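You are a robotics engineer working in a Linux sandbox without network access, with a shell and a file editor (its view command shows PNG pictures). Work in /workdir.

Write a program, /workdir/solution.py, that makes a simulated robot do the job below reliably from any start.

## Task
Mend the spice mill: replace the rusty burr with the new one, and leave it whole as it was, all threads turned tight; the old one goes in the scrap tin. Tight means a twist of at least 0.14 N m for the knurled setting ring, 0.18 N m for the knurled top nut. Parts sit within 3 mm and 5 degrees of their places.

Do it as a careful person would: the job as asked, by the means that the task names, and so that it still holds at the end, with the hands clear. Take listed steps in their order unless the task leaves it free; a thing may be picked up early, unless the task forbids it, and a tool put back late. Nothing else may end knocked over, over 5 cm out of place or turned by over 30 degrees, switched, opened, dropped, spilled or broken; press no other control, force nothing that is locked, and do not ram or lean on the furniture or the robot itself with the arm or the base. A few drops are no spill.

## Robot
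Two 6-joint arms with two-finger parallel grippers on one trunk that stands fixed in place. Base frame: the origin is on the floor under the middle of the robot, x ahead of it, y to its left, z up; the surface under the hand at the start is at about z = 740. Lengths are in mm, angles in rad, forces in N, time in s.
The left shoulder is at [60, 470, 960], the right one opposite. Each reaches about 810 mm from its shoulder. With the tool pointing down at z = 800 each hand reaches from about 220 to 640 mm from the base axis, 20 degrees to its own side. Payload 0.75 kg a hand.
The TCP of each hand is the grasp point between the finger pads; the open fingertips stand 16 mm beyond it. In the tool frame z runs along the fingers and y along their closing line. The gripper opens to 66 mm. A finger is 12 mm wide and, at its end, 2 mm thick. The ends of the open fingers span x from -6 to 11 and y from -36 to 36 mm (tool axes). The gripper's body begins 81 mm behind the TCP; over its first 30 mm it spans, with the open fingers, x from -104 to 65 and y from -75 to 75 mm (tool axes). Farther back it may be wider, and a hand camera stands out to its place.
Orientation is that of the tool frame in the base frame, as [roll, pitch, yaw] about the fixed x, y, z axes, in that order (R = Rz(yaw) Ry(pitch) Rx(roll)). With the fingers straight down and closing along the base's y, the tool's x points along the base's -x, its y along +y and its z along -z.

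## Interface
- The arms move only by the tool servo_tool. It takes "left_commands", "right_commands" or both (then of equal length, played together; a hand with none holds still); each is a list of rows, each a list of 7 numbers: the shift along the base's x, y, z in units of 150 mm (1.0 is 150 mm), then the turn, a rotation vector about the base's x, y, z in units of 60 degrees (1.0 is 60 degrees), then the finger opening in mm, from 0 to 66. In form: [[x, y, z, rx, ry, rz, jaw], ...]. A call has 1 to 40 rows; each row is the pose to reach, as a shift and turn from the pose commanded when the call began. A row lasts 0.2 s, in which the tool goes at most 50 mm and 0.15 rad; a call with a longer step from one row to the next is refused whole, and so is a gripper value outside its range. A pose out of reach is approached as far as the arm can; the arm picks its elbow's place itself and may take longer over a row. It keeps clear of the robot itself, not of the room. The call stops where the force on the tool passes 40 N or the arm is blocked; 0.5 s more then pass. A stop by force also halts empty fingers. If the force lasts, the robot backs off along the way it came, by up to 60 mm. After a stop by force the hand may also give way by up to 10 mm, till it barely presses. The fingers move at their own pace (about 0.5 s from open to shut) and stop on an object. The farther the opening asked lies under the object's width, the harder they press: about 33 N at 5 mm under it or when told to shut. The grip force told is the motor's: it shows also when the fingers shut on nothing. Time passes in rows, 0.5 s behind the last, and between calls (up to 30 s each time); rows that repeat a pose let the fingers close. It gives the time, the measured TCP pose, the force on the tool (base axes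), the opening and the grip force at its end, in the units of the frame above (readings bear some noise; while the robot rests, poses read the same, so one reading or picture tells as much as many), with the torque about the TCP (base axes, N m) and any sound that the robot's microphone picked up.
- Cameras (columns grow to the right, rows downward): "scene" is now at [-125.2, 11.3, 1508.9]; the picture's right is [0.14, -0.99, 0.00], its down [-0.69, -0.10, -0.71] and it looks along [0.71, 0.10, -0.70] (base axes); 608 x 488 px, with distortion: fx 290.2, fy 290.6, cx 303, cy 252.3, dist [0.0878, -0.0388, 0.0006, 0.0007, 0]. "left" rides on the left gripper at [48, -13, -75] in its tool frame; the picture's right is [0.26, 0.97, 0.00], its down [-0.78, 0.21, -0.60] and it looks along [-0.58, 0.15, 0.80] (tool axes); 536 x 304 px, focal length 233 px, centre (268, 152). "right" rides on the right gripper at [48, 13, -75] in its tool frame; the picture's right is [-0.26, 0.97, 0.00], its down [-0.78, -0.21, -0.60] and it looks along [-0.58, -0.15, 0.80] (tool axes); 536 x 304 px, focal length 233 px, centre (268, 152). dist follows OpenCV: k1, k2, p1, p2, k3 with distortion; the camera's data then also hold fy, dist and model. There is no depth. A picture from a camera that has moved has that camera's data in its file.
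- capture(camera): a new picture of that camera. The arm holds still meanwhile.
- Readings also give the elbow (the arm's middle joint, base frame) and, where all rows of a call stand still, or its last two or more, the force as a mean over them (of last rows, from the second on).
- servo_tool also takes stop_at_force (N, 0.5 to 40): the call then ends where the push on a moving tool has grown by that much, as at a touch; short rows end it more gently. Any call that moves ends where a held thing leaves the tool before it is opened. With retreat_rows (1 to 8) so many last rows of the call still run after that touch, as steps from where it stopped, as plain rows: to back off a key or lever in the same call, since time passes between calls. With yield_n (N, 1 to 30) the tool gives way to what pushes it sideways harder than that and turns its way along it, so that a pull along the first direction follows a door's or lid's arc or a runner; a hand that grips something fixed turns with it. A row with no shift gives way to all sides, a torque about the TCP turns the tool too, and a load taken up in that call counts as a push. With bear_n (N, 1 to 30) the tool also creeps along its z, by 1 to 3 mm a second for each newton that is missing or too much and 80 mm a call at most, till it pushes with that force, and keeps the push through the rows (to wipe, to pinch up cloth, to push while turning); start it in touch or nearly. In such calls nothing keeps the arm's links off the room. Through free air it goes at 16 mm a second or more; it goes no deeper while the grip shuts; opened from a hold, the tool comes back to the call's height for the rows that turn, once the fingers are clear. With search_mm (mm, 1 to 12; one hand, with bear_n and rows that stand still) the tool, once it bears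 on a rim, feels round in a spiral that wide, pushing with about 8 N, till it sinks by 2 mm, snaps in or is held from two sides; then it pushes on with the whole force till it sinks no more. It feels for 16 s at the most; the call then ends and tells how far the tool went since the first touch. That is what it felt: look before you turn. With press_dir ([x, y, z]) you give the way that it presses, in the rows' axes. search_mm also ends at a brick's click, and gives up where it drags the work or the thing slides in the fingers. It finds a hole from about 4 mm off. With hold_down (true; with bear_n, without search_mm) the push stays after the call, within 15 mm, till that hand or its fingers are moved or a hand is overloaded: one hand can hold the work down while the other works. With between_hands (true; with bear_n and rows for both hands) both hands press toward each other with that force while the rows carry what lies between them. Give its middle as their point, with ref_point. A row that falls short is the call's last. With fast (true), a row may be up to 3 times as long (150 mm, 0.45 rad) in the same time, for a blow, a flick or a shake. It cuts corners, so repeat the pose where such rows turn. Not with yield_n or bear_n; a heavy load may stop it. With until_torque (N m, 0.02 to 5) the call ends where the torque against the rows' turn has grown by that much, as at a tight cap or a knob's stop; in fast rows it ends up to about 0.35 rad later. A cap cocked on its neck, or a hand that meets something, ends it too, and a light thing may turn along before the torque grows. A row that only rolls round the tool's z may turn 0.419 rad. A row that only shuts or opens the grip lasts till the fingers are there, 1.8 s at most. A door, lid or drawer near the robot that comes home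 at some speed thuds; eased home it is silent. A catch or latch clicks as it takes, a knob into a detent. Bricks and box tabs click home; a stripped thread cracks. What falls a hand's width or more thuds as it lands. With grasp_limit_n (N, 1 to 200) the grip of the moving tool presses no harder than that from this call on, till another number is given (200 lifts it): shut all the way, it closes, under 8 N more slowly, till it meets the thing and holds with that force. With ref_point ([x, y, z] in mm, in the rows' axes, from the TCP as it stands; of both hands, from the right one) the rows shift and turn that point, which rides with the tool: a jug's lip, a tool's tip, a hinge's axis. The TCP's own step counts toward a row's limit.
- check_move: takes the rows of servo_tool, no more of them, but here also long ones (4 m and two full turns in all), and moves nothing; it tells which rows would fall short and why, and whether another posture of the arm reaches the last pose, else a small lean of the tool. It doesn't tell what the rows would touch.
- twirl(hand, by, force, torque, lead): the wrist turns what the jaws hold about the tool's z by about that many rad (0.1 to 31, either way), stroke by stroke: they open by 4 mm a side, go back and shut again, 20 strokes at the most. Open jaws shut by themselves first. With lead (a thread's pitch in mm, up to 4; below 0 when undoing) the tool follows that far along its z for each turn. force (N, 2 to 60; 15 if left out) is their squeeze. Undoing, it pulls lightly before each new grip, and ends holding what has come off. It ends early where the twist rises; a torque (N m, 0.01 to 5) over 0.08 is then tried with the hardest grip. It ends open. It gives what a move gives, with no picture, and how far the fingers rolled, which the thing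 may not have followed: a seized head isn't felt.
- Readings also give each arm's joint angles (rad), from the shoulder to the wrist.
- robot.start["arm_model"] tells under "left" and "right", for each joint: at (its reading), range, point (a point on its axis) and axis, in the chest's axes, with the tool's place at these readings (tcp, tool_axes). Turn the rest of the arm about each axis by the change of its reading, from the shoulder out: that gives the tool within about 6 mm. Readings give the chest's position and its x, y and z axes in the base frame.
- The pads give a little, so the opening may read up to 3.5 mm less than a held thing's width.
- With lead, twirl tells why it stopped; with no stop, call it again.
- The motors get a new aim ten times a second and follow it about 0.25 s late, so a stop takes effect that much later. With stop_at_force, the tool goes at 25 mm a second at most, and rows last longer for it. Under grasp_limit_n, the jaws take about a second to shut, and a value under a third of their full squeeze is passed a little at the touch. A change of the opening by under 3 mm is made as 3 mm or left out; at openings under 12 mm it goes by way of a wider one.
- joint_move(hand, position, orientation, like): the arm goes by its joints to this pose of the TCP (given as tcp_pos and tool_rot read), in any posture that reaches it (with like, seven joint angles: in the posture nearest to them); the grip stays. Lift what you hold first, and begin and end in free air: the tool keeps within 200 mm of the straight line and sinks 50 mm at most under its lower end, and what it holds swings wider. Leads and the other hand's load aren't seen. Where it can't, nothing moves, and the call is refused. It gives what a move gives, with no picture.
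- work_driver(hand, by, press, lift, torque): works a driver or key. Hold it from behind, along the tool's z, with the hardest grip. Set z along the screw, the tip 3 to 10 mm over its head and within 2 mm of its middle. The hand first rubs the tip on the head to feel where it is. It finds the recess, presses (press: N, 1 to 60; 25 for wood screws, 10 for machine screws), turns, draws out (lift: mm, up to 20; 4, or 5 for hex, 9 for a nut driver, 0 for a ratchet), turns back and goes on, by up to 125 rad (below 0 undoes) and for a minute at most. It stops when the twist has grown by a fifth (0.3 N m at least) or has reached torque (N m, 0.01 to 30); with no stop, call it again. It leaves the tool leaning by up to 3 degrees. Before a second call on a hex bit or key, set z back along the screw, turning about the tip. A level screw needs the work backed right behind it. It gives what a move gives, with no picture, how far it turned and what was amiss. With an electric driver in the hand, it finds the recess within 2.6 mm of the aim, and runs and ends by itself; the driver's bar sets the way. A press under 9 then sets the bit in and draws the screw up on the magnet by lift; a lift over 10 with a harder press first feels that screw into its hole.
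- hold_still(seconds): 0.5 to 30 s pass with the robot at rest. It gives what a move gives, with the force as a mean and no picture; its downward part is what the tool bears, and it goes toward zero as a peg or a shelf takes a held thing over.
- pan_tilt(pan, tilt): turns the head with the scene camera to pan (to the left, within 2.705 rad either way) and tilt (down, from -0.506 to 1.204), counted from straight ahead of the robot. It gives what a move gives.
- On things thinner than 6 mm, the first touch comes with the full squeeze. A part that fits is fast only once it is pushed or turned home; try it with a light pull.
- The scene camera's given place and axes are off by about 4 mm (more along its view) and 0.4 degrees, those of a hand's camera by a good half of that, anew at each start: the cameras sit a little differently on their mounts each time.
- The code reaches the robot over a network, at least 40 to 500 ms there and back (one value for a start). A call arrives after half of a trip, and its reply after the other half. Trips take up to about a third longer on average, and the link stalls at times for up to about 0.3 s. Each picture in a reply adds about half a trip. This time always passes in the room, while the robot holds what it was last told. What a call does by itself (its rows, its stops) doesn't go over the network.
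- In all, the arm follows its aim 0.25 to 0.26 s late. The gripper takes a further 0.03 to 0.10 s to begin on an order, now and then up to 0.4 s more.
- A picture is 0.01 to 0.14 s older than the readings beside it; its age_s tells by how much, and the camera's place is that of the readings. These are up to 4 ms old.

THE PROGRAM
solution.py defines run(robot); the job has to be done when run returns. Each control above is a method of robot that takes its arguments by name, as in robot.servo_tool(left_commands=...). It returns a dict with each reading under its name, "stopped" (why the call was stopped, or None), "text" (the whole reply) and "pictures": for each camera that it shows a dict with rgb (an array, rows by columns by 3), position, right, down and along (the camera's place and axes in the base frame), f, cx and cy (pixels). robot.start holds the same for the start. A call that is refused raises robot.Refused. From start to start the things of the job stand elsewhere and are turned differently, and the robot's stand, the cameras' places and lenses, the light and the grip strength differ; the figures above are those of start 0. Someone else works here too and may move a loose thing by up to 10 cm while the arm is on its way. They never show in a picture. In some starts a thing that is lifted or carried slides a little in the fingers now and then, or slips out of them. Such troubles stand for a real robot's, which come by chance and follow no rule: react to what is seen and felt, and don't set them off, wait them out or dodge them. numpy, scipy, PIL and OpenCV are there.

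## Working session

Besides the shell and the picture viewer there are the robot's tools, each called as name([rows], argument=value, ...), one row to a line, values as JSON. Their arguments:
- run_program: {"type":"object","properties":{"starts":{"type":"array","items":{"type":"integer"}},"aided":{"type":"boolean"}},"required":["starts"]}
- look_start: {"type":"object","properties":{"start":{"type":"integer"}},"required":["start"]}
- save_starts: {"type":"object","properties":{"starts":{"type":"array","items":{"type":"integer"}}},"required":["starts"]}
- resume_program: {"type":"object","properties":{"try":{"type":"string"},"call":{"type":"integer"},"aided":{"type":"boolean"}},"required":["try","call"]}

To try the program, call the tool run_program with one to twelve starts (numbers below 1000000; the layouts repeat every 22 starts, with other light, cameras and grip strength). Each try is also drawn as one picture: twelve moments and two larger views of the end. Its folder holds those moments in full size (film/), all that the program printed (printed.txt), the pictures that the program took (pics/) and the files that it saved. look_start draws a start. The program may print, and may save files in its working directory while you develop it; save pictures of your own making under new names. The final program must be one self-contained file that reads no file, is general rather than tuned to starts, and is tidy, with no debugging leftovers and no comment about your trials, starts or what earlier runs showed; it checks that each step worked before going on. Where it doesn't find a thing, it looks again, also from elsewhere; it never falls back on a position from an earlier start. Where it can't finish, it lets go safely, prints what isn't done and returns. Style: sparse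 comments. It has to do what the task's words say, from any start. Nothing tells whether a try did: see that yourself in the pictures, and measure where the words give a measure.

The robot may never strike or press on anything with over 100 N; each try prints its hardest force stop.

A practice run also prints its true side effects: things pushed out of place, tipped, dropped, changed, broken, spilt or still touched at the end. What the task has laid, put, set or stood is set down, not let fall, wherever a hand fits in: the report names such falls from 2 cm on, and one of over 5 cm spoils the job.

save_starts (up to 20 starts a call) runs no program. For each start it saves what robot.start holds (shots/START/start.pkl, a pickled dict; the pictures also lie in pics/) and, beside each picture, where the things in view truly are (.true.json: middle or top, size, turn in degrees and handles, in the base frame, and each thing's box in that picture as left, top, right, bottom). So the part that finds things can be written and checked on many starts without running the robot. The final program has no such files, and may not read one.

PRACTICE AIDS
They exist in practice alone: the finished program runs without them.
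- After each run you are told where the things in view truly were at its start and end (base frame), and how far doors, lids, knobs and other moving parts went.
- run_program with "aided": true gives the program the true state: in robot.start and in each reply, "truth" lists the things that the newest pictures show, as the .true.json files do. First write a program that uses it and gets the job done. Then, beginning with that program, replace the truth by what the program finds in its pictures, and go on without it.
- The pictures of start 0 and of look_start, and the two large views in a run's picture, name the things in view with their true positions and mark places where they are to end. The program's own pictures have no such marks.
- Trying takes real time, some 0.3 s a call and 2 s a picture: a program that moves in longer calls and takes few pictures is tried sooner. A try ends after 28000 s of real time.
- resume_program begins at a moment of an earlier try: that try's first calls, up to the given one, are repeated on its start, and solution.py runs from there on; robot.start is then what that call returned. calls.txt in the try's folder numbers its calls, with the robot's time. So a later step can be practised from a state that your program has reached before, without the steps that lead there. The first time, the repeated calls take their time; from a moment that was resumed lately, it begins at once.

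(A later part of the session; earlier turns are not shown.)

```bash
cd /workdir; ls; ls src runs | head -150; wc -l src/*.py
```

```text
__pycache__
arm.py
dev.py
errfit.py
lab.py
lab2.py
mkdata.py
mont.py
old
pics
plot.py
pmodels.py
runs
sfm.py
shapefit.py
shapes.py
shots
solution.py
src
start0
t1.py
t10.py
t2.py
t3.py
t4.py
t5.py
t6.py
t7.py
t8.py
t9.py
tmp
vis.py
runs:
003_start1
004_start1
005_start1
006_start1
006_start11
006_start3
007_start3
008_start1
009_start1
010_start1
011_start1
012_start1
013_start1
014_start1
015_start1
016_start1
017_start1
018_start1
019_start1
020_start2
020_start3
020_start4
020_start5
021_start10
021_start11
021_start12
021_start13
021_start14
021_start15
021_start6
021_start7
021_start8
021_start9
022_start10
022_start14
022_start15
022_start16
022_start17
022_start18
023_start14
024_start14
025_start14
026_start14
027_start19
027_start20
027_start21
027_start22
027_start23
027_start24
027_start25
027_start26
027_start27
027_start28
027_start29
027_start38
028_start25
029_start25
030_start25
031_start25
032_start25
033_start25
035_start30
035_start31
035_start32
035_start33
035_start34
035_start35
035_start36
035_start37
035_start39
035_start40
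035_start41
035_start42
036_start42
037_start42
038_start30
038_start31
038_start32
038_start33
038_start34
038_start35
038_start36
038_start37
038_start39
038_start40
038_start41
038_start43
039_start31
040_start32
041_start30
041_start36
041_start44
041_start45
041_start46
041_start47
041_start48
041_start49
041_start50
041_start51
041_start52
041_start53
042_start30
042_start36
042_start44
042_start45
042_start46
043_start52

src:
_a1.py
_c1.py
_c2.py
_c3.py
_c4.py
_c5.py
_e.py
_end.py
_lab.py
_m1.py
_m2.py
_m3.py
_m4.py
_mv.py
_r.py
_sag.py
_slips.py
_smoke.py
_t1.py
_t10.py
_t2.py
_t3.py
_t4.py
_t5.py
_t6.py
_t7.py
_t8.py
_t9.py
_v.py
_v2.py
_w1.py
_w2.py
_w3.py
_w4.py
_w5.py
_w6.py
_y1.py
_y2.py
_y3.py
_y4.py
    10 src/_a1.py
    59 src/_c1.py
    33 src/_c2.py
    16 src/_c3.py
    14 src/_c4.py
    31 src/_c5.py
    35 src/_e.py
     5 src/_end.py
    22 src/_lab.py
    19 src/_m1.py
     9 src/_m2.py
    10 src/_m3.py
    24 src/_m4.py
     6 src/_mv.py
    12 src/_r.py
    12 src/_sag.py
    19 src/_slips.py
     9 src/_smoke.py
     6 src/_t1.py
    24 src/_t10.py
    25 src/_t2.py
    10 src/_t3.py
    58 src/_t4.py
    14 src/_t5.py
    19 src/_t6.py
    22 src/_t7.py
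    14 src/_t8.py
    20 src/_t9.py
    11 src/_v.py
     8 src/_v2.py
    22 src/_w1.py
    39 src/_w2.py
    12 src/_w3.py
    23 src/_w4.py
    31 src/_w5.py
    17 src/_w6.py
    12 src/_y1.py
     8 src/_y2.py
    24 src/_y3.py
    25 src/_y4.py
     8 src/_y5.py
    19 src/_y6.py
    16 src/_y7.py
    19 src/_z1.py
   355 src/arm.py
   327 src/bench.py
    19 src/build.py
    28 src/devkit.py
   143 src/devtail.py
    35 src/exp1.py
    17 src/exp2.py
    98 src/geometry.py
   536 src/job.py
    57 src/lab1.py
    41 src/lab2.py
    14 src/replay.py
     5 src/sub.py
    12 src/test_scene.py
   122 src/things.py
    21 src/vf.py
   306 src/vision.py
     7 src/vp.py
  2994 total
```

```bash
cd /workdir/src; cat geometry.py vision.py
```

```text
"""Mends the spice mill: the left arm strips and rebuilds it, the right arm brings and removes the burrs."""
from collections import Counter
from contextlib import suppress
from dataclasses import dataclass, replace
from itertools import islice, product

import cv2
import numpy as np
from numpy.linalg import inv, norm
from scipy.linalg import block_diag

TABLE, HERE = 740, np.eye(4)


class Trouble(Exception):
    """A step did not work."""


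def rot(v):
    return cv2.Rodrigues(np.asarray(v, float))[0]


def rotvec(R):
    s = np.array([R[2, 1] - R[1, 2], R[0, 2] - R[2, 0], R[1, 0] - R[0, 1]]) / 2
    angle = np.arctan2(norm(s), (np.trace(R) - 1) / 2)
    if angle > 3:
        return cv2.Rodrigues(R)[0].ravel()
    return s * (angle / norm(s) if angle > 1e-9 else 1)


def pose(p=(0, 0, 0), R=None):
    T = np.eye(4)
    T[:3, 3] = p
    if R is not None:
        T[:3, :3] = R
    return T


def framed(position, axes):
    u, _, v = np.linalg.svd(np.transpose(axes))
    return pose(position, u @ v)


def upright(x, y, z, yaw=0.0):
    return pose((x, y, z), rot((0, 0, yaw)))


def moved(T, dx=0.0, dy=0.0, dz=0.0):
    return pose(T[:3, 3] + (dx, dy, dz), T[:3, :3])


def turned(T, v, about):
    return pose(about) @ pose(R=rot(v)) @ pose(-np.asarray(about)) @ T


def twist(v):
    return pose(v[:3], rot(v[3:]))


def untwist(T):
    return np.r_[T[:3, 3], rotvec(T[:3, :3])]


def gap(T, goal):
    return np.r_[goal[:3, 3] - T[:3, 3], rotvec(goal[:3, :3] @ T[:3, :3].T)]


def apart(A, B):
    return norm(A[:2, 3] - B[:2, 3])


def apply(T, X):
    return np.asarray(X) @ T[:3, :3].T + T[:3, 3]


def unit(v):
    return v / np.maximum(norm(v, axis=-1, keepdims=True), 1e-9)


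def wrap(angle, period=2 * np.pi):
    return (angle + period / 2) % period - period / 2


def yaw_of(T):
    return np.arctan2(T[1, 0], T[0, 0])


def tilt_of(T):
    return np.arccos(np.clip(T[2, 2], -1, 1))


def by_cost(entries):
    return sorted(entries, key=lambda entry: entry[0])


def jacobian(f, x, step=1e-4):
    base = f(x)
    return np.transpose([f(x + step * e) - base for e in np.eye(len(x))]) / step
from geometry import *

CELL = 5
TABLE_POINTS = np.stack(np.meshgrid(np.arange(270.0, 800, CELL), np.arange(-400, 700, CELL), [TABLE]), -1)[:, :, 0]


def tone(rgb):
    """Log brightness and two log colour ratios, whose steps hardly depend on the light."""
    f = np.log(np.asarray(rgb, np.float32) + 20)
    return f @ np.float32([[.3, 2.5, 0], [.5, -2.5, 1.5], [.2, 0, -1.5]])


WOOD, GREEN, CREAM, BRASS, STEEL, BLACK, RUST, TAN, RED, SLATE, UNKNOWN = range(11)
TONES = tone([(115, 78, 58), (36, 54, 43), (165, 155, 135), (130, 100, 40), (150, 148, 143),
              (16, 15, 15), (68, 36, 28), (200, 160, 100), (160, 35, 32), (36, 35, 35), (0, 0, 0)]) * (0.85, 0.5, 0.55)


class Shape:
    """Turned profiles, as x offset and points (r, z, material from there on), and boxes."""

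    def __init__(self, profiles=(), boxes=()):
        bands = [(*a[:2], *b[:2], x, a[2]) for x, points in profiles for a, b in zip(points, points[1:])]
        self.bands = np.array(bands, float).reshape(-1, 6)
        self.boxes = np.array(boxes, float).reshape(-1, 7)
        self.corners = self.edges((0, 0, 1e4), 6)[0]

    def cast(self, eye, rays):
        depths, materials = [np.full((1, len(rays)), np.inf)], [[UNKNOWN]]
        with np.errstate(all='ignore'):
            r0, z0, r1, z1, x, m = self.bands.T[:, :, None]
            dr, dz, ox, oy = r1 - r0, z1 - z0, eye[0] - x, eye[1]
            u, v, w = rays.T
            k0, k1 = r0 * dz + dr * (eye[2] - z0), dr * w
            a = dz ** 2 * (u * u + v * v) - k1 ** 2
            b = dz ** 2 * (ox * u + oy * v) - k0 * k1
            c = dz ** 2 * (ox * ox + oy * oy) - k0 ** 2
            root = np.sqrt(np.where(dz == 0, 0, b * b - a * c))
            for t in ((-b - root) / a, (-b + root) / a):
                r, z = np.hypot(ox + t * u, oy + t * v) - r0, eye[2] + t * w - z0
                along, off = r * dr + z * dz, r * dz - z * dr
                hit = (along >= 0) & (along <= dr ** 2 + dz ** 2) & (abs(off) < 1e-3) & (t > 0)
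                depths.append(np.where(hit, t, np.inf))
                materials.append(m[:, 0])
            lo = (self.boxes[:, None, 0:6:2] - eye) / rays
            hi = (self.boxes[:, None, 1:6:2] - eye) / rays
            near, far = np.minimum(lo, hi).max(2), np.maximum(lo, hi).min(2)
            depths.append(np.where((near < far) & (near > 0), near, np.inf))
            materials.append(self.boxes[:, 6])
        depths = np.vstack(depths)
        return depths.min(0), np.concatenate(materials)[depths.argmin(0)].astype(int)

    def edges(self, eye, step):
        """Points and tangents of all creases, and of the silhouette as seen from eye."""
        points, tangents = [np.zeros((0, 3))], [np.zeros((0, 3))]

        def line(a, b):
            n = int(norm(b - a) / step + 0.6)
            points.append(a + (np.arange(n)[:, None] + 0.5) / max(n, 1) * (b - a))
            tangents.append(np.tile(unit(b - a), (n, 1)))

        for r, z, x in sorted({(r, z, b[4]) for b in self.bands for r, z in (b[:2], b[2:4]) if r > 0}):
            t = np.linspace(0, 2 * np.pi, int(2 * np.pi * r / step) + 4, endpoint=False)
            points.append(np.c_[x + r * np.cos(t), r * np.sin(t), z + 0 * t])
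            tangents.append(np.c_[-np.sin(t), np.cos(t), 0 * t])
        for r0, z0, r1, z1, x, _ in self.bands[self.bands[:, 1] != self.bands[:, 3]]:
            c = (r0 + (r1 - r0) * (eye[2] - z0) / (z1 - z0)) / max(np.hypot(eye[0] - x, eye[1]), 1e-6)
            if abs(c) < 1:
                for t in np.arctan2(eye[1], eye[0] - x) + np.arccos(c) * np.array([-1, 1]):
                    line(*(np.array([x + r * np.cos(t), r * np.sin(t), z]) for r, z in ((r0, z0), (r1, z1))))
        for box in self.boxes:
            corners = np.array([(x, y, z) for x in box[0:2] for y in box[2:4] for z in box[4:6]])
            for i, bit in np.ndindex(8, 3):
                if not i >> bit & 1:
                    line(corners[i], corners[i | 1 << bit])
        return np.vstack(points), np.vstack(tangents)


def placed(model, T):
    """A model is a list of shapes with their poses."""
    return [(shape, T @ at) for shape, at in model]


def corners_of(model):
    return np.vstack([apply(at, shape.corners) for shape, at in model])


def grid(reach, step):
    line = np.arange(-reach, reach + step / 2, step)
    return np.stack(np.meshgrid(line, line, [0], indexing='ij'), -1)[:, :, 0]


def disc(radius):
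    return cv2.getStructuringElement(cv2.MORPH_ELLIPSE, (2 * int(radius) + 1,) * 2)


class Picture:
    def __init__(self, data):
        self.rgb, self.f, self.centre = data['rgb'], data['f'], np.array([data['cx'], data['cy']])
        self.size = np.array(self.rgb.shape[1::-1])
        self.camera = framed(data['position'], [data['right'], data['down'], data['along']])
        self.hidden = np.zeros(self.rgb.shape[:2], np.uint8)
        if 'dist' in data:
            lens, ideal = (np.array([[self.f, 0, data['cx']], [0, fy, data['cy']], [0, 0, 1]])
                           for fy in (data.get('fy', self.f), self.f))
            self.rgb = cv2.undistort(self.rgb, lens, np.array(data['dist']), None, ideal)
        self.tones = tone(cv2.GaussianBlur(self.rgb.astype(np.float32), (0, 0), 0.7))

    def project(self, X):
        return X[..., :2] / np.maximum(X[..., 2:], 1) * self.f + self.centre

    def rays(self, uv):
        return unit(np.c_[(uv - self.centre) / self.f, np.ones(len(uv))])

    def sample(self, uv):
        return cv2.remap(self.tones, np.float32(uv), None, cv2.INTER_LINEAR, borderMode=cv2.BORDER_REPLICATE)

    def hull(self, X):
        """A mask of what lies within these points (camera's frame)."""
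        uv = self.project(np.maximum(X, (-np.inf, -np.inf, 5)))
        return cv2.dilate(cv2.fillConvexPoly(0 * self.hidden, cv2.convexHull(np.int32(np.round(uv))), 1), disc(3))

    def hide(self, X):
        self.hidden |= self.hull(X)

    def clear(self, uv):
        ij = np.clip(np.round(uv), 0, self.size - 1).astype(int)
        return np.all((uv > 2) & (uv < self.size - 3), -1) & (self.hidden[ij[..., 1], ij[..., 0]] == 0)


def cast(things, rays):
    depth, material = np.full(len(rays), np.inf), np.full(len(rays), WOOD)
    for shape, T in things:
        d, m = shape.cast(inv(T)[:3, 3], rays @ T[:3, :3])
        material = np.where(d < depth, m, material)
        depth = np.minimum(d, depth)
    return depth, material


def outline(pic, model, T, others, spacing=3, masked=True):
    """Visible points of the model (at T in the camera's frame) where two materials meet in the picture."""
    step = max(1.0, norm(apply(T, model[-1][1][:3, 3])) * spacing / pic.f)
    edges = [(at, *shape.edges(inv(T @ at)[:3, 3], step)) for shape, at in model]
    X = np.vstack([apply(at, points) for at, points, _ in edges])
    ahead = np.vstack([apply(at, points + 0.1 * tangents) for at, points, tangents in edges])
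    uv = pic.project(apply(T, X))
    normal = unit(pic.project(apply(T, ahead)) - uv)[:, ::-1] * (1, -1)
    keep = (apply(T, X)[:, 2] > 20) & (pic.clear(uv) if masked else True)
    things = placed(model, T) + list(others)
    X, uv, normal = X[keep], uv[keep], normal[keep]
    (da, a), (db, b) = (cast(things, pic.rays(uv + side * normal)) for side in (-0.15, 0.15))
    keep = (a != b) & (a != UNKNOWN) & (b != UNKNOWN) & (np.minimum(da, db) > norm(apply(T, X), axis=1) - 5)
    X, uv, normal, a, b = X[keep], uv[keep], normal[keep], a[keep], b[keep]
    far_a, far_b = (cast(things, pic.rays(uv + side * normal))[1] for side in (-1.5, 1.5))
    keep = (a == far_a) & (b == far_b) & (norm(TONES[b] - TONES[a], axis=1) > 0.25)
    return X[keep], uv[keep], normal[keep], TONES[b[keep]] - TONES[a[keep]]


def find_edges(pic, uv, normal, contrast, reach):
    """Offsets along the normals to the best steps of the expected kind, and which of them are real."""
    s = np.arange(-reach - 1.5, reach + 2, 0.5)
    probe = uv[:, None] + s[:, None] * normal[:, None]
    profile = np.einsum('nsc,nc->ns', pic.sample(probe), unit(contrast))
    slope = (profile[:, 4:] - profile[:, :-4]) / norm(contrast, axis=1)[:, None]
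    s = s[2:-2]
    peak = (slope[:, 1:-1] >= slope[:, :-2]) & (slope[:, 1:-1] > slope[:, 2:]) & pic.clear(probe[:, 3:-3])
    score = np.where(peak, np.minimum(slope[:, 1:-1], 0.6), 0) * np.exp(-0.7 * (s[1:-1] / reach) ** 2)
    i, k = np.arange(len(uv)), score.argmax(1) + 1
    left, top, right = slope[i, k - 1], slope[i, k], slope[i, k + 1]
    shift = s[k] + 0.25 * (right - left) / np.maximum(2 * top - left - right, 1e-6)
    return shift, (score.max(1) > 0) & (top > 0.12)


def likeness(step, contrast):
    """How well steps of tone match the expected ones, from about -0.3 to 1."""
    size = norm(contrast, axis=-1)
    along = (step * contrast).sum(-1) / size ** 2
    astray = norm(step - along[..., None] * contrast, axis=-1) / size
    return np.clip(2 * along - astray, -0.3, 1)


def evidence(pic, model, T, others):
    """How many points of the model's outline the picture bears out."""
    _, uv, normal, contrast = outline(pic, model, T, others)
    if not len(uv):
        return 0
    sides = pic.sample(uv[:, None] + np.array([[-1.2], [1.2]]) * normal[:, None])
    return likeness(sides[:, 1] - sides[:, 0], contrast).sum()


@dataclass
class Fit:
    pose: np.ndarray
    info: np.ndarray
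    likeness: float
    score: float  # less than the likeness where much of the thing is out of sight


def refine(pic, model, T, spread, others=(), reaches=(6, 4, 3, 2)):
    """Fits the model's pose to the picture's edges; spread is the covariance of a twist of T."""
    x, prior = np.zeros(6), inv(spread)
    for reach in reaches:
        now = T @ twist(x)
        X, uv, normal, contrast = outline(pic, model, now, others)
        if len(X) < 10:
            return None
        shift, real = find_edges(pic, uv, normal, contrast, reach)
        Y = apply(now, X)
        pull = np.c_[normal, -(normal * Y[:, :2]).sum(1) / Y[:, 2]] * pic.f / Y[:, 2:] @ now[:3, :3]
        J, step = np.c_[pull, np.cross(X, pull)], np.zeros(6)
        for scale in (reach, reach / 2, reach / 3, reach / 4):
            weight = real / (1 + ((shift - J @ step) / max(scale, 0.8)) ** 2) ** 2
            info = J.T @ (weight[:, None] * J)
            step = np.linalg.solve(info + prior, J.T @ (weight * shift) - prior @ x)
        x = untwist(twist(x) @ twist(step))
    sides = pic.sample(uv[:, None] + ((J @ step)[:, None] + (-1.5, 1.5))[..., None] * normal[:, None])
    alike = likeness(sides[:, 1] - sides[:, 0], contrast).mean()
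    in_sight = pic.clear(pic.project(corners_of(placed(model, now)))).mean()
    return Fit(T @ twist(x), info, alike, alike * min(1, 0.3 + in_sight))


def support(pic, model, T, shifts, others, most):
    """For each shift of the model from T (base frame): the summed likeness of its outline, its points in sight, and all."""
    view = inv(pic.camera)
    X, _, normal, contrast = outline(pic, model, view @ T, others, masked=False)
    if len(X) < 10:
        return np.zeros(len(shifts)), np.zeros(len(shifts)), 1
    some = np.linspace(0, len(X) - 1, min(len(X), most)).astype(int)
    uv = pic.project(apply(view, apply(T, X[some]) + shifts[:, None]))
    alike = likeness(pic.sample(uv + 1.8 * normal[some]) - pic.sample(uv - 1.8 * normal[some]), contrast[some])
    clear = pic.clear(uv)
    return (alike * clear).sum(1), clear.sum(1), len(some)


def scan(pic, model, T, radius, yaws=(0,), others=()):
    """The best few poses of the model within radius of T, shifted and turned on the table (base frame)."""
    distance = norm(T[:3, 3] - pic.camera[:3, 3])
    step, tile = 2.2 * distance / pic.f, min(0.4 * distance, 2 * radius)
    count = int(np.ceil(2 * radius / tile - 0.01))
    centres, shifts = (np.arange(count) - (count - 1) / 2) * tile, grid(tile / 2, step).reshape(-1, 3)
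    found = []
    for cx, cy, yaw in product(centres, centres, yaws):
        centre = turned(moved(T, cx, cy), (0, 0, yaw), T[:3, 3] + (cx, cy, 0))
        total, in_sight, points = support(pic, model, centre, shifts, others, 150)
        scores = total / (in_sight + 0.25 * points)
        if in_sight.any():
            found.append((scores.max(), moved(centre, *shifts[scores.argmax()])))
    return [T for _, T in sorted(found, key=lambda entry: -entry[0])[:3]]


def joint_scan(sights, model, T):
    """The model's pose near T that several pictures bear out best, after its surplus of evidence and its likeness."""
    shifts = grid(36, 1.8)
    maps = np.array([support(pic, model, T, shifts.reshape(-1, 3), others, 300)[:2] for pic, others in sights])
    surplus = (maps[:, 0] - 0.33 * maps[:, 1]).reshape(-1, *shifts.shape[:2])
    surplus = sum(cv2.dilate(each, np.ones((3, 3))) + 0.01 * each for each in surplus).ravel()
    best = surplus.argmax()
    return surplus[best], 0.33 + surplus[best] / (maps[:, 1, best].sum() + 40), moved(T, *shifts.reshape(-1, 3)[best])


def best_of(fits):
    return max(filter(None, fits), key=lambda fit: fit.score, default=None)


def best_fit(pic, model, T, spread, radius, swing, others=(), reaches=(6, 4, 3, 2)):
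    """Searches within radius of T (base frame) and turned by up to swing; the turn is then searched again on the spot."""
    def yaws(step):
        return np.linspace(-swing, swing, 2 * int(swing / step + 0.6) + 1) * (swing > 0.4 * step)

    fit = best_of(refine(pic, model, inv(pic.camera) @ start, spread, others, reaches)
                  for start in scan(pic, model, T, radius, yaws(0.3), others))
    if fit and swing > 0.1:
        spot = fit.pose @ upright(0, 0, 0, yaw_of(T) - yaw_of(pic.camera @ fit.pose))
        other = best_of(refine(pic, model, spot @ upright(0, 0, 0, yaw), spread, others, (3,)) for yaw in yaws(0.08))
        fit = best_of((fit, other and refine(pic, model, other.pose, spread, others, reaches)))
    return fit


def bare_wood(pic):
    """A mask of what has the table's commonest tone."""
    uv = pic.project(apply(inv(pic.camera), TABLE_POINTS))
    odd = (pic.tones - np.median(pic.sample(uv)[pic.clear(uv)], 0)) * (0.35, 1, 1)
    return cv2.medianBlur(np.uint8(norm(odd, axis=-1) < 0.3), 3)


def bare_table(pic):
    """Points of the table in front of the robot, and how far each is from anything that is not bare wood."""
    uv = pic.project(apply(inv(pic.camera), TABLE_POINTS))
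    bare = cv2.remap(bare_wood(pic), np.float32(uv), None, cv2.INTER_NEAREST) & pic.clear(uv)
    return TABLE_POINTS.reshape(-1, 3), CELL * cv2.distanceTransform(bare, cv2.DIST_L2, 5).ravel()


def patches(pic, material, radius, area, near):
    """The likeliest places for a patch of this material, radius and area with bare wood round it, near the point first."""
    points, wood = near + grid(510, 3), bare_wood(pic)
    uv = pic.project(apply(inv(pic.camera), points))
    odd = np.float32((1 - cv2.remap(wood, np.float32(uv), None, cv2.INTER_NEAREST)) * pic.clear(uv))
    alike = likeness(pic.sample(uv) - np.median(pic.tones[wood > 0], 0), TONES[material] - TONES[WOOD]) > 0.3
    size = radius / 3 + 1.5
    within, rim = np.float32(disc(size)), np.float32(disc(size + 6) - np.pad(disc(size + 2), 4))
    score = np.tanh(cv2.filter2D(odd * alike, -1, within) * 9 / area) - 1.5 * cv2.filter2D(odd, -1, rim / rim.sum())
    score = cv2.GaussianBlur(score, (0, 0), size / 3) - norm(points - near, axis=-1) / 2000
    for _ in range(3):
        best = np.unravel_index(score.argmax(), score.shape)
        if score[best] > 0.35:
            yield upright(*points[best])
        score[norm(points - points[best], axis=-1) < radius + 20] = 0
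```

```bash
cd /workdir/src; cat things.py arm.py
```

```text
from vision import *

# Heights above the table: the spindle's two steps and its tip, and the floor of the tray and the tin.
FLATS, SHOULDER, TIP, FLOOR = 150, 161, 172, 4


def lathe(*points):
    return 0, points


def tray_shape(length, width, height, taper, material, *extras):
    """An open box; its round corners are left out."""
    x, y = length / 2, width / 2
    walls = [(taper - x, x - taper, taper - y, y - taper, 0, FLOOR), (-x, 3 - x, -y, y, FLOOR, height),
             (x - 3, x, -y, y, FLOOR, height), (-x, x, -y, 3 - y, FLOOR, height), (-x, x, y - 3, y, FLOOR, height)]
    corners = [(u - 5, u + 5, v - 5, v + 5, 0, height + 1, UNKNOWN) for u in (4 - x, x - 4) for v in (4 - y, y - 4)]
    return Shape(boxes=[(*wall, material) for wall in walls] + corners + list(extras))


def burr_shape(face, neck, cone, base):
    return Shape([lathe((0, 0, BLACK), (5.2, 0, base), (23, 0, cone), (23, 3, cone), (18.9, 12, cone), (12.5, 20, cone),
                        (10.1, 20, neck), (10.1, 34, face), (5.2, 34, BLACK), (5.2, 0, BLACK))])


def ring_shape(side, bore):
    return Shape([lathe((5.4, 0, side), (17.7, 0, side), (17.7, 12, BRASS), (5.4, 12, bore), (5.4, 0, bore))])


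def nut_shape(base, side, dome=STEEL):
    return Shape([lathe((0, 0, BLACK), (3.3, 0, base), (13, 0, side), (13, 11.9, dome), (10, 16.5, dome), (6.5, 18, dome),
                        (0, 18.5, dome))])


def crank_shape(face, side, low=0):
    knob = (-80, ((6, low + 4, UNKNOWN), (12, low + 12, UNKNOWN), (12, 31, UNKNOWN), (0, 34, UNKNOWN)))
    return Shape([lathe((0, 0, side), (10.8, 0, side), (10.8, 10.8, face), (6, 10.8, UNKNOWN), (0, 10.8, UNKNOWN)), knob],
                 [(-87, -8, -6.3, 6.3, low, 3.8, face)])


def body_shape():
    return Shape([lathe((66, 0, GREEN), (66, 5.9, GREEN), (57, 12, GREEN), (43, 22, GREEN), (37, 36, GREEN),
                        (37, 58, GREEN), (42.2, 65, GREEN), (42.2, 68.3, GREEN), (32.2, 73, GREEN), (32.2, 87.2, GREEN),
                        (31.2, 88.3, GREEN), (27.5, 88.3, STEEL), (24.7, 88.3, BLACK), (24.7, 70, BLACK),
                        (5, 70, UNKNOWN), (5, SHOULDER, UNKNOWN), (3, SHOULDER, UNKNOWN), (3, TIP, UNKNOWN),
                        (0, TIP, UNKNOWN))], [(-13, 13, -70, -36, 14, 34, UNKNOWN)])


def hopper_shape():
    bowl = lathe((33, 7, CREAM), (33, 0, CREAM), (37.7, 0, CREAM), (39.8, 16, CREAM), (46.3, 28, CREAM),
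                 (50.5, 38, CREAM), (51.3, 53.2, GREEN), (52, 54.5, GREEN), (51, 56, GREEN), (49.5, 54.4, CREAM),
                 (45, 36, CREAM), (33, 16, CREAM), (26.6, 9.6, CREAM), (26.6, 7, CREAM), (33, 7, CREAM))
    boss = lathe((0, 43, GREEN), (11.7, 43, GREEN), (11.7, 56, GREEN), (6, 56, UNKNOWN), (0, 56, UNKNOWN))
    return Shape([bowl, boss], [(9, 49, -6.4, 6.4, 44, 55, GREEN), (-49, -9, -6.4, 6.4, 44, 55, GREEN)])


@dataclass(eq=False)
class Thing:
    name: str
    shape: Shape
    height: float
    radius: float
    period: float = 0       # the turn after which it looks the same; 0 if it is round
    middle: float = 0       # x of its middle, from its axis
    inside: np.ndarray = 0  # half the length and width of its floor
    fitted: Shape = None    # its looks on the mill, where bright metal mirrors other things
    seat: float = 0         # height of its foot on the mill
    bore: float = 0         # height of its bore's mouth above its foot
    grip: float = 0         # height of the TCP above its foot
    width: float = 0        # between the fingers
    berth: float = 0        # room that the hand needs between it and the rest of the mill
    lean: float = 0
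    pitch: float = 0
    thread: float = 0
    torque: float = 0
    patch: tuple = None     # its main material, and the radius and area that this covers when seen from afar
    waist: tuple = None     # where a leaning hand can pinch it, in its shape's frame
    tipped: float = 0       # how far it lies from upright, about its y
    at: np.ndarray = None   # the pose of its shape when it lies so
    family: list = None     # the same part in each way that it can lie, upright first


def lying(part, tipped, shape=None, waist=None, spin=0.0):
    """Adds a way in which the part can lie."""
    at = pose(R=rot((0, tipped, 0)) @ rot((0, 0, spin)))
    low, high = (extreme(apply(at, part.shape.corners), 0) for extreme in (np.min, np.max))
    part.family.append(replace(part, shape=shape or part.shape, height=high[2] - low[2], middle=0, grip=65,
                               period=2 * np.pi * (tipped < np.pi), waist=waist or part.waist, tipped=tipped,
                               at=moved(at, *-(low + high)[:2] / 2, -low[2])))


def burr(name, shape, patch):
    return Thing(name, shape, 34, 23, seat=70, grip=39, width=19.5, berth=150, lean=0.2, patch=patch, waist=(0, 0, 28))


MILL = Thing('mill', body_shape(), 179.5, 66, 2 * np.pi)
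TRAY = Thing('tray', tray_shape(100, 100, 12, 3, TAN), 34, 70, np.pi / 2, inside=np.array([47, 47]))
TIN = Thing('scrap tin', tray_shape(120, 110, 30, 1, RED, (-36, 36, -55.3, -55, 4, 27, CREAM)), 34, 80, 2 * np.pi,
            inside=np.array([57, 52]))
OLD_BURR = burr('rusty burr', burr_shape(RUST, RUST, RUST, RUST), (RUST, 23, 700))
NEW_BURR = burr('new burr', burr_shape(STEEL, WOOD, UNKNOWN, UNKNOWN), (STEEL, 23, 350))
HOPPER = Thing('hopper', hopper_shape(), 56, 52, np.pi, seat=82, bore=43, grip=50, width=22.6, berth=160,
               patch=(CREAM, 68, 4000), waist=(0, 0, 46))
RING = Thing('setting ring', ring_shape(RUST, BLACK), 12, 18, fitted=ring_shape(BRASS, UNKNOWN), seat=138, grip=19,
             width=34.7, berth=180, pitch=1.5, thread=5, torque=0.14, patch=(BRASS, 18, 500), waist=(0, 0, 7))
CRANK = Thing('crank', crank_shape(SLATE, BLACK), 34, 52, 2 * np.pi, middle=-40, seat=150, grip=18.5, width=22, berth=180,
              patch=(BLACK, 52, 600), waist=(0, 0, 7))
NUT = Thing('top nut', nut_shape(RUST, RUST), 18.5, 13, fitted=nut_shape(STEEL, STEEL), seat=161, grip=18.5, width=24.6,
            berth=210, pitch=1, thread=6.3, torque=0.18, patch=(STEEL, 13, 250), waist=(0, 0, 7))
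HANDOVER = Thing('spot for handing over', Shape(), 0, 35)
DROOPING_CRANK = crank_shape(UNKNOWN, UNKNOWN, low=-16)
ON_TOP = HOPPER, RING, CRANK, NUT

for each in MILL, TRAY, TIN, HANDOVER, OLD_BURR, NEW_BURR, *ON_TOP:
    each.family, each.at = [each], HERE
lying(OLD_BURR, 1.94)
lying(NEW_BURR, 1.94, burr_shape(RUST, STEEL, STEEL, RUST))
lying(HOPPER, 1.24, waist=(0, 50, 46))
lying(RING, np.pi / 2, ring_shape(BRASS, BLACK))
for each in -1, 1:
    lying(CRANK, 1.4, crank_shape(BLACK, BLACK), (-80, 0, 22), each * np.pi / 2)
lying(NUT, np.pi / 2, nut_shape(RUST, STEEL))
lying(NUT, np.pi, nut_shape(STEEL, RUST, RUST))
from things import *

DOWN = np.diag([-1.0, 1, -1])
OPEN, SLACK, FINGERTIP, TRANSIT = 66, 19, 16, TABLE + 202
ROW_UNITS = np.r_[[150] * 3, [np.pi / 3] * 3]
JOINTS = [0, 1, 3, 4, 5, 6]
FINGER = np.array([(10.5, 0, 15.5), (10.5, 2, 15.5), (-2, 0, 16), (25, 60, -42), (23, 18, -33), (-30, 1, -80),
                   (-30, 60, -80), (22, 1, -60)])

# Boxes round the fingers, their links and the hand's body, as lower and upper corners in the tool's frame.
HAND = np.array([[(-6, -30, -33), (14, 30, 16)], [(-30, -85, -81), (25, 85, -33)], [(-104, -75, -260), (65, 75, -81)]])

# How far each joint trails its aim: by weight, by sliding friction, and before it breaks loose.
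SAG = np.array([0, -0.0225, -0.012, 0.003, 0.0045, 0])
DRAG = np.array([0.0035, 0.0135, 0.008, 0.001, 0.0015, 0.005])
STICK = np.array([0.009, 0.020, 0.014, 0.006, 0.007, 0.012])
TRIMS = [3], [4], [3, 4], [3, 4, 5], [0, 3, 4], [1, 3, 4], [2, 3, 4], [0, 1, 3, 4, 5], [0, 2, 3, 4, 5], list(range(6))

# Unknown errors of the readings: the arm's base, its joints' zeros, the camera's mount, the flex under load.
ERROR_SPREAD = np.r_[[4] * 3, [0.008] * 3, [0.04] * 6, [3] * 3, [0.005] * 3, [0.015] * 2]
ERROR_DRIFT = np.r_[[0.5] * 3, [0.001] * 3, [0.001] * 6, [0.03] * 3, [0.0001] * 3, [0.001] * 2]


class Link:
    """Passes calls to the robot and keeps the arms' readings up to date."""

    def __init__(self, robot):
        self.robot, self.last, self.arms = robot, robot.start, []

    def call(self, name, **arguments):
        try:
            reply = getattr(self.robot, name)(**arguments)
        except self.robot.Refused as refusal:
            raise Trouble(f'the robot refused a call ({refusal})') from refusal
        if 'left_tcp_pos' in reply:
            self.last = reply
            for arm in self.arms:
                arm.update()
        return reply

    def capture(self, camera):
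        return Picture(self.call('capture', camera=camera)['pictures'][camera])


class Arm:
    """One arm: its chain, the errors of its readings, and moves that allow for its soft joints."""

    def __init__(self, link, side):
        self.link, self.side = link, side
        model, chest = link.robot.start['arm_model'][side], np.array(link.last['chest position'])
        self.home, self.limits, self.axes = (np.array(model[key])[JOINTS] for key in ('at', 'range', 'axis'))
        self.points, self.end = np.array(model['point'])[JOINTS] + chest, framed(model['tcp'] + chest, model['tool_axes'])
        self.signs = np.r_[[1] * 5, -np.sign(self.axes[5] @ self.end[:3, 2])]  # a positive roll undoes a thread
        self.home, self.axes = self.home * self.signs, unit(self.axes) * self.signs[:, None]
        self.jaw, self.held, self.grip, self.width, self.lean, self.spin = OPEN, None, None, 0.0, 0.0, 0.0
        self.forget()
        self.update()
        self.aim = self.aim_for(self.q)
        self.mount = inv(self.read) @ Picture(link.robot.start['pictures'][side]).camera
        link.arms.append(self)

    def forget(self):
        self.errors, self.doubt = 0 * ERROR_SPREAD, np.diag(ERROR_SPREAD ** 2)

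    def reading(self, name):
        return np.array(self.link.last[f'{self.side}_{name}'])

    def update(self):
        roll, pitch, yaw = self.reading('tool_rot')
        self.read = pose(self.reading('tcp_pos'), rot((0, 0, yaw)) @ rot((0, pitch, 0)) @ rot((roll, 0, 0)))
        self.q = self.solve(self.read, self.reading('joint angles')[JOINTS] * self.signs, stay=3e3)

    def chain(self, q):
        """The nominal tool pose, and each joint's axis and a point on it."""
        T, axes, points = np.eye(4), [], []
        for axis, point, angle in zip(self.axes, self.points, q - self.home):
            axes.append(T[:3, :3] @ axis)
            points.append(apply(T, point))
            R = rot(axis * angle)
            T = T @ pose(point - R @ point, R)
        return T @ self.end, np.array(axes), np.array(points)

    def nominal(self, q):
        return self.chain(q)[0]

    def solve(self, goal, q, stay=0.01):
        scale, start = np.array([1, 1, 1, 200, 200, 200]), q
        for _ in range(30):
            T, axes, points = self.chain(q)
            J = np.c_[np.cross(axes, T[:3, 3] - points), axes] * scale
            step = np.linalg.solve(J @ J.T + (stay + 30) * np.eye(6), J @ (gap(T, goal) * scale) + stay * (start - q))
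            q = q + step * 0.3 / max(abs(step).max(), 0.3)
            q[2] = max(q[2], 0.06)
            if abs(step).max() < 1e-5:
                break
        return q

    def levers(self, q):
        """Level distances of the wrist from the shoulder and the elbow, in half metres."""
        T, _, points = self.chain(q)
        return norm((apply(T, (0, 0, -200)) - points[1:3])[:, :2], axis=1) / 500

    def offsets(self, q, errors):
        return errors[6:12] + np.r_[0, errors[18:] * (self.levers(q) - (1, 0.5)), 0, 0, 0]

    def forward(self, q, errors=None):
        errors = self.errors if errors is None else errors
        return twist(errors[:6]) @ self.nominal(q + self.offsets(q, errors))

    def inverse(self, goal, q):
        for _ in range(2):
            offsets = self.offsets(q, self.errors)
            q = self.solve(inv(twist(self.errors[:6])) @ goal, q + offsets) - offsets
        return q

    @property
    def tool(self):
        return self.forward(self.q)

    @property
    def lens(self):
        return self.mount @ twist(self.errors[12:18])

    def camera(self, q, errors):
        return self.forward(q, errors) @ self.mount @ twist(errors[12:18])

    def learn_height(self, tip, z):
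        """Takes in that the tool's point tip is now at this height."""
        J = jacobian(lambda errors: apply(self.forward(self.q, errors), tip), self.errors)[2]
        gain = self.doubt @ J / (J @ self.doubt @ J + 0.3 ** 2)
        self.errors = self.errors + gain * (z - apply(self.tool, tip)[2])
        self.doubt = self.doubt - np.outer(gain, J @ self.doubt)

    def bearing(self, point):
        return np.arctan2(point[1] - self.points[0, 1], point[0] - self.points[0, 0])

    def distance(self, points):
        return norm((points - self.points[0])[..., :2], axis=-1)

    def roll_of(self, T):
        R = T[:3, :3] @ DOWN
        return wrap(np.arctan2(R[1, 0] - R[0, 1], R[0, 0] + R[1, 1]) - self.bearing(T[:3, 3]))

    def reach(self, goal):
        """Joint angles for the tool's pose, or None. A nearly straight wrist would make its other two joints swing."""
        q = self.inverse(goal, np.array([self.bearing(goal[:3, 3]) * self.axes[0, 2], 0.4, 1.3, 0, 1.4, self.roll_of(goal)]))
        spare = np.minimum(q - self.limits[:, 0], self.limits[:, 1] - q).min()
        if norm(gap(self.forward(q), goal)[:3]) < 0.5 and spare > 0.04 and q[2] > 0.25 and q[4] > 0.35:
            return q

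    def stance(self, point, lean=0.0, roll=0.0, tip=(0, 0, 0)):
        """Joint angles that put the tool's point tip there, leaning outward as nearly as asked as the arm allows."""
        for change in sorted(np.arange(20, -12, -1) * 0.05, key=abs):
            R = rot((0, 0, self.bearing(point))) @ rot((0, -lean - change, 0)) @ rot((0, 0, np.clip(roll, -2.9, 2.9))) @ DOWN
            q = self.reach(pose(point - R @ tip, R))
            if q is not None:
                return q
        raise Trouble(f'the {self.side} arm does not reach {np.round(point)}')

    def lean_of(self, q):
        return np.arccos(np.clip(-self.forward(q)[2, 2], -1, 1))

    def raised(self, q, dz):
        return self.inverse(moved(self.forward(q), dz=dz), q)

    def look(self):
        pic = self.link.capture(self.side)
        pic.q = self.solve(pic.camera @ inv(self.mount), self.q, stay=3e3)
        pic.camera = self.camera(pic.q, self.errors)
        finger = FINGER + (0, self.reading('opening') / 2 + 0.8 * bool(self.held), 0)
        for side in (1, -1):
            pic.hide(apply(inv(self.lens), finger * (1, side, 1)))
        return pic

    def load(self, q):
        return np.array([1, 0.15 + 0.85 * self.levers(q)[0], 1, 1, 1, 1])

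    def aim_for(self, q, way=0):
        return q + (SAG + way * DRAG) * self.load(q)

    def anchor(self):
        """A joint move on the spot, after which the commanded pose is known exactly."""
        aim = self.aim_for(self.q)
        T = self.nominal(aim)
        angles = np.array([np.arctan2(T[2, 1], T[2, 2]), -np.arcsin(T[2, 0]), yaw_of(T)])
        self.link.call('joint_move', hand=self.side, position=T[:3, 3].tolist(), orientation=angles.tolist(),
                       like=self.reading('joint angles').tolist())
        self.aim = aim

    def send(self, aims, jaw=None, **options):
        """Sends joint aims as rows and then sets the fingers; tells whether none of the options' stops came."""
        steps = []
        for last, aim in zip([self.aim] + aims, aims):
            way = gap(self.nominal(last), self.nominal(aim))
            bend = abs(aim - last)[:5].max()
            parts = int(max(norm(way[:3]) / 44, norm(way[3:]) / (0.14 if bend else 0.39), bend / 0.2)) + 1
            steps += [(step, self.jaw) for step in np.linspace(last, aim, parts + 1)[1:]]
        if jaw not in (None, self.jaw):
            steps.append((aims[-1], jaw))
        while steps:
            now, steps, origin = steps[:40], steps[40:], self.nominal(self.aim)
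            rows = [(gap(origin, self.nominal(aim)) / ROW_UNITS).tolist() + [float(width)] for aim, width in now]
            reply = self.link.call('servo_tool', **{f'{self.side}_commands': rows}, **options)
            (self.aim, self.jaw), stop = now[-1], reply['stopped']
            if stop or 'bear_n' in options or 'out of reach' in reply['text']:
                self.anchor()
            if self.has_dropped():
                raise Trouble(f'the {self.held.name} left the fingers')
            if stop and not options:
                raise Trouble(f'the {self.side} arm was stopped ({stop})')
            if stop:
                return False
        return True

    def has_dropped(self):
        return self.held and self.reading('opening') < self.width - 7

    def relax(self, jaw=None):
        """Takes the strain off the joints, then sets the fingers."""
        self.send([self.aim_for(self.q)], jaw)

    def hold(self, thing, place, lean):
        self.held, self.grip, self.width, self.lean = thing, inv(self.tool) @ place, self.reading('opening'), lean
        self.grip[1, 3], self.spin = 0, self.roll_of(self.tool)

    def let_go(self):
        self.held = None
        self.relax(min(OPEN, self.reading('opening') + SLACK))

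    def roll(self, angle, step=0.38, **options):
        self.spin = angle
        angles = np.linspace(self.aim[5], angle, int(abs(angle - self.aim[5]) / step) + 2)[1:]
        return self.send([np.r_[self.aim[:5], angle] for angle in angles], **options)

    def go(self, goal, speed=160, jaw=None):
        """Moves in a straight line, each joint aimed beyond by its sag and its friction."""
        ends = np.array([self.q, goal])
        start, end = (self.forward(np.r_[q[:5], 0]) for q in ends)
        way, spin = gap(start, end), goal[5] - self.q[5]
        count = int(max(norm(way[:3]) / (speed * 0.2), (norm(way[3:]) + abs(spin)) / 0.13)) + 1
        path, aims, plain = [self.q], [], np.r_[self.q[:5], 0]
        for share in np.linspace(0, 1, count + 1)[1:]:
            plain = self.inverse(pose(start[:3, 3] + way[:3] * share, rot(way[3:] * share) @ start[:3, :3]), plain)
            path.append(plain + np.r_[[0] * 5, ends[0, 5] + spin * share])
            aims.append(self.aim_for(path[-1], np.clip((path[-1] - path[-2]) / 0.002, -1, 1)))
        self.send(aims + aims[-1:], jaw)

    def meets(self, goal, speed=25):
        """Goes down to the goal; tells whether something holds the tool back."""
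        self.go(goal, speed)
        lag, force = self.tool[2, 3] - self.forward(goal)[2, 3], self.reading('ft_force')[2]
        return force > 12 or (lag > 0.5 and lag + force > 9)

    def lower(self, goal, depth):
        """Goes to the goal and on down in small steps, till something bears the tool."""
        return any(self.meets(self.raised(goal, -dz)) for dz in np.arange(0, depth, 3.5))

    def overhead(self, q, level):
        """The stance above q, as like it as can be, in which the fingers and their load stay above the level."""
        T = self.forward(q)
        rise = level + (self.held.grip if self.held else FINGERTIP) - T[2, 3]
        if rise < 4:
            return q
        T = moved(T, dz=rise)
        plain = self.stance(T[:3, 3], 0, self.roll_of(T))
        turn = gap(T, self.forward(plain))[3:]
        stances = (self.reach(turned(T, share * turn, T[:3, 3])) for share in np.arange(0, 1, 0.1))
        return next((above for above in stances if above is not None), plain)

    def rise(self, level=TRANSIT):
        above = self.overhead(self.q, level)
        if above is not self.q:
            self.go(above)

    def travel(self, goal, level=TRANSIT, jaw=None):
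        """Goes up to the level, across, and down to the goal."""
        self.rise(level)
        above = self.overhead(goal, level)
        if abs(above[5] - self.q[5]) > 1.5 and not self.held:
            self.roll(above[5])
        self.go(above, 200, jaw)
        if above is not goal:
            self.go(goal, 120)

    def settle(self, goal, tip=(0, 0, 0), across=1.0, along=1.5):
        """Brings the tool's point tip to its place, moving as few of the sticky big joints as will do."""
        target, scale = self.forward(goal) @ pose(tip), 1 / np.array([across, across, along, 0.015, 0.015, 0.025])

        def miss(q):
            return gap(self.forward(q) @ pose(tip), target) * scale

        extra = np.zeros(6)
        for patience in 1, 1, 1.2, 1.5, 2, 2.5:
            left = miss(self.q)
            if abs(left).max() < patience:
                break
            J = -jacobian(miss, self.q)
            for joints in TRIMS:
                step = np.zeros(6)
                step[joints] = np.linalg.lstsq(J[:, joints], left, rcond=None)[0]
                if abs(left - J @ step).max() < 0.8:
                    break
            wanted, sense = goal if len(joints) == 6 else self.q + step, np.sign(step)
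            aim = self.aim_for(wanted, sense) + extra
            kick = sense * np.maximum((STICK - DRAG) * self.load(self.q) - abs(step), 0)
            self.send([aim + kick, aim, aim])
            extra += abs(sense) * 0.35 * np.clip(wanted - self.q, -0.008, 0.008)


class Survey:
    """Sights of one thing at rest, from which its place and the errors of the arm's readings are fitted together."""

    def __init__(self, arm, place, drift, swing):
        self.arm, self.origin, self.sights, self.misfit = arm, place, [], 0
        self.x = self.prior = np.r_[arm.errors, np.zeros(6)]
        self.doubt = block_diag(arm.doubt + np.diag(ERROR_DRIFT ** 2), np.diag([drift, drift, 0.3, 0.001, 0.001, swing]) ** 2)
        self.root = np.linalg.cholesky(inv(self.doubt)).T

    @property
    def place(self):
        return self.origin @ twist(self.x[-6:])

    def seen(self, q, x):
        return inv(self.arm.camera(q, x[:-6])) @ self.origin @ twist(x[-6:])

    def expect(self, q):
        """The thing's pose in the camera's frame, and the covariance of its twist."""
        T = self.seen(q, self.x)
        J = jacobian(lambda x: untwist(inv(T) @ self.seen(q, x)), self.x)
        return T, J @ self.doubt @ J.T + self.wobble(T)

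    @staticmethod
    def wobble(T):
        shift = block_diag(T[:3, :3].T, T[:3, :3].T)
        shift[:3, 3:] = -T[:3, :3].T @ np.cross(np.eye(3), T[:3, 3])
        return shift @ np.diag(np.r_[[0.5] * 3, [0.0025] * 3] ** 2) @ shift.T + np.diag([0] * 5 + [0.02 ** 2])

    def add(self, q, fit):
        """Takes the sight in, unless it contradicts what is known."""
        weight = np.linalg.cholesky(inv(inv(fit.info + 1e-4 * np.eye(6)) + self.wobble(fit.pose))).T
        sights, x = self.sights + [(q, inv(fit.pose), weight)], self.x

        def misses(x):
            out = [weight @ untwist(back @ self.seen(q, x)) for q, back, weight in sights]
            return np.concatenate(out + [self.root @ (x - self.prior)])

        for _ in range(3):
            J = jacobian(misses, x)
            x = x - np.linalg.solve(J.T @ J, J.T @ misses(x))
        misfit = np.sum(misses(x) ** 2)
        if misfit > self.misfit + 100:
            return False
        self.sights, self.x, self.doubt, self.misfit = sights, x, inv(J.T @ J), misfit
        self.arm.errors, self.arm.doubt = x[:-6], self.doubt[:-6, :-6]
        return True
```

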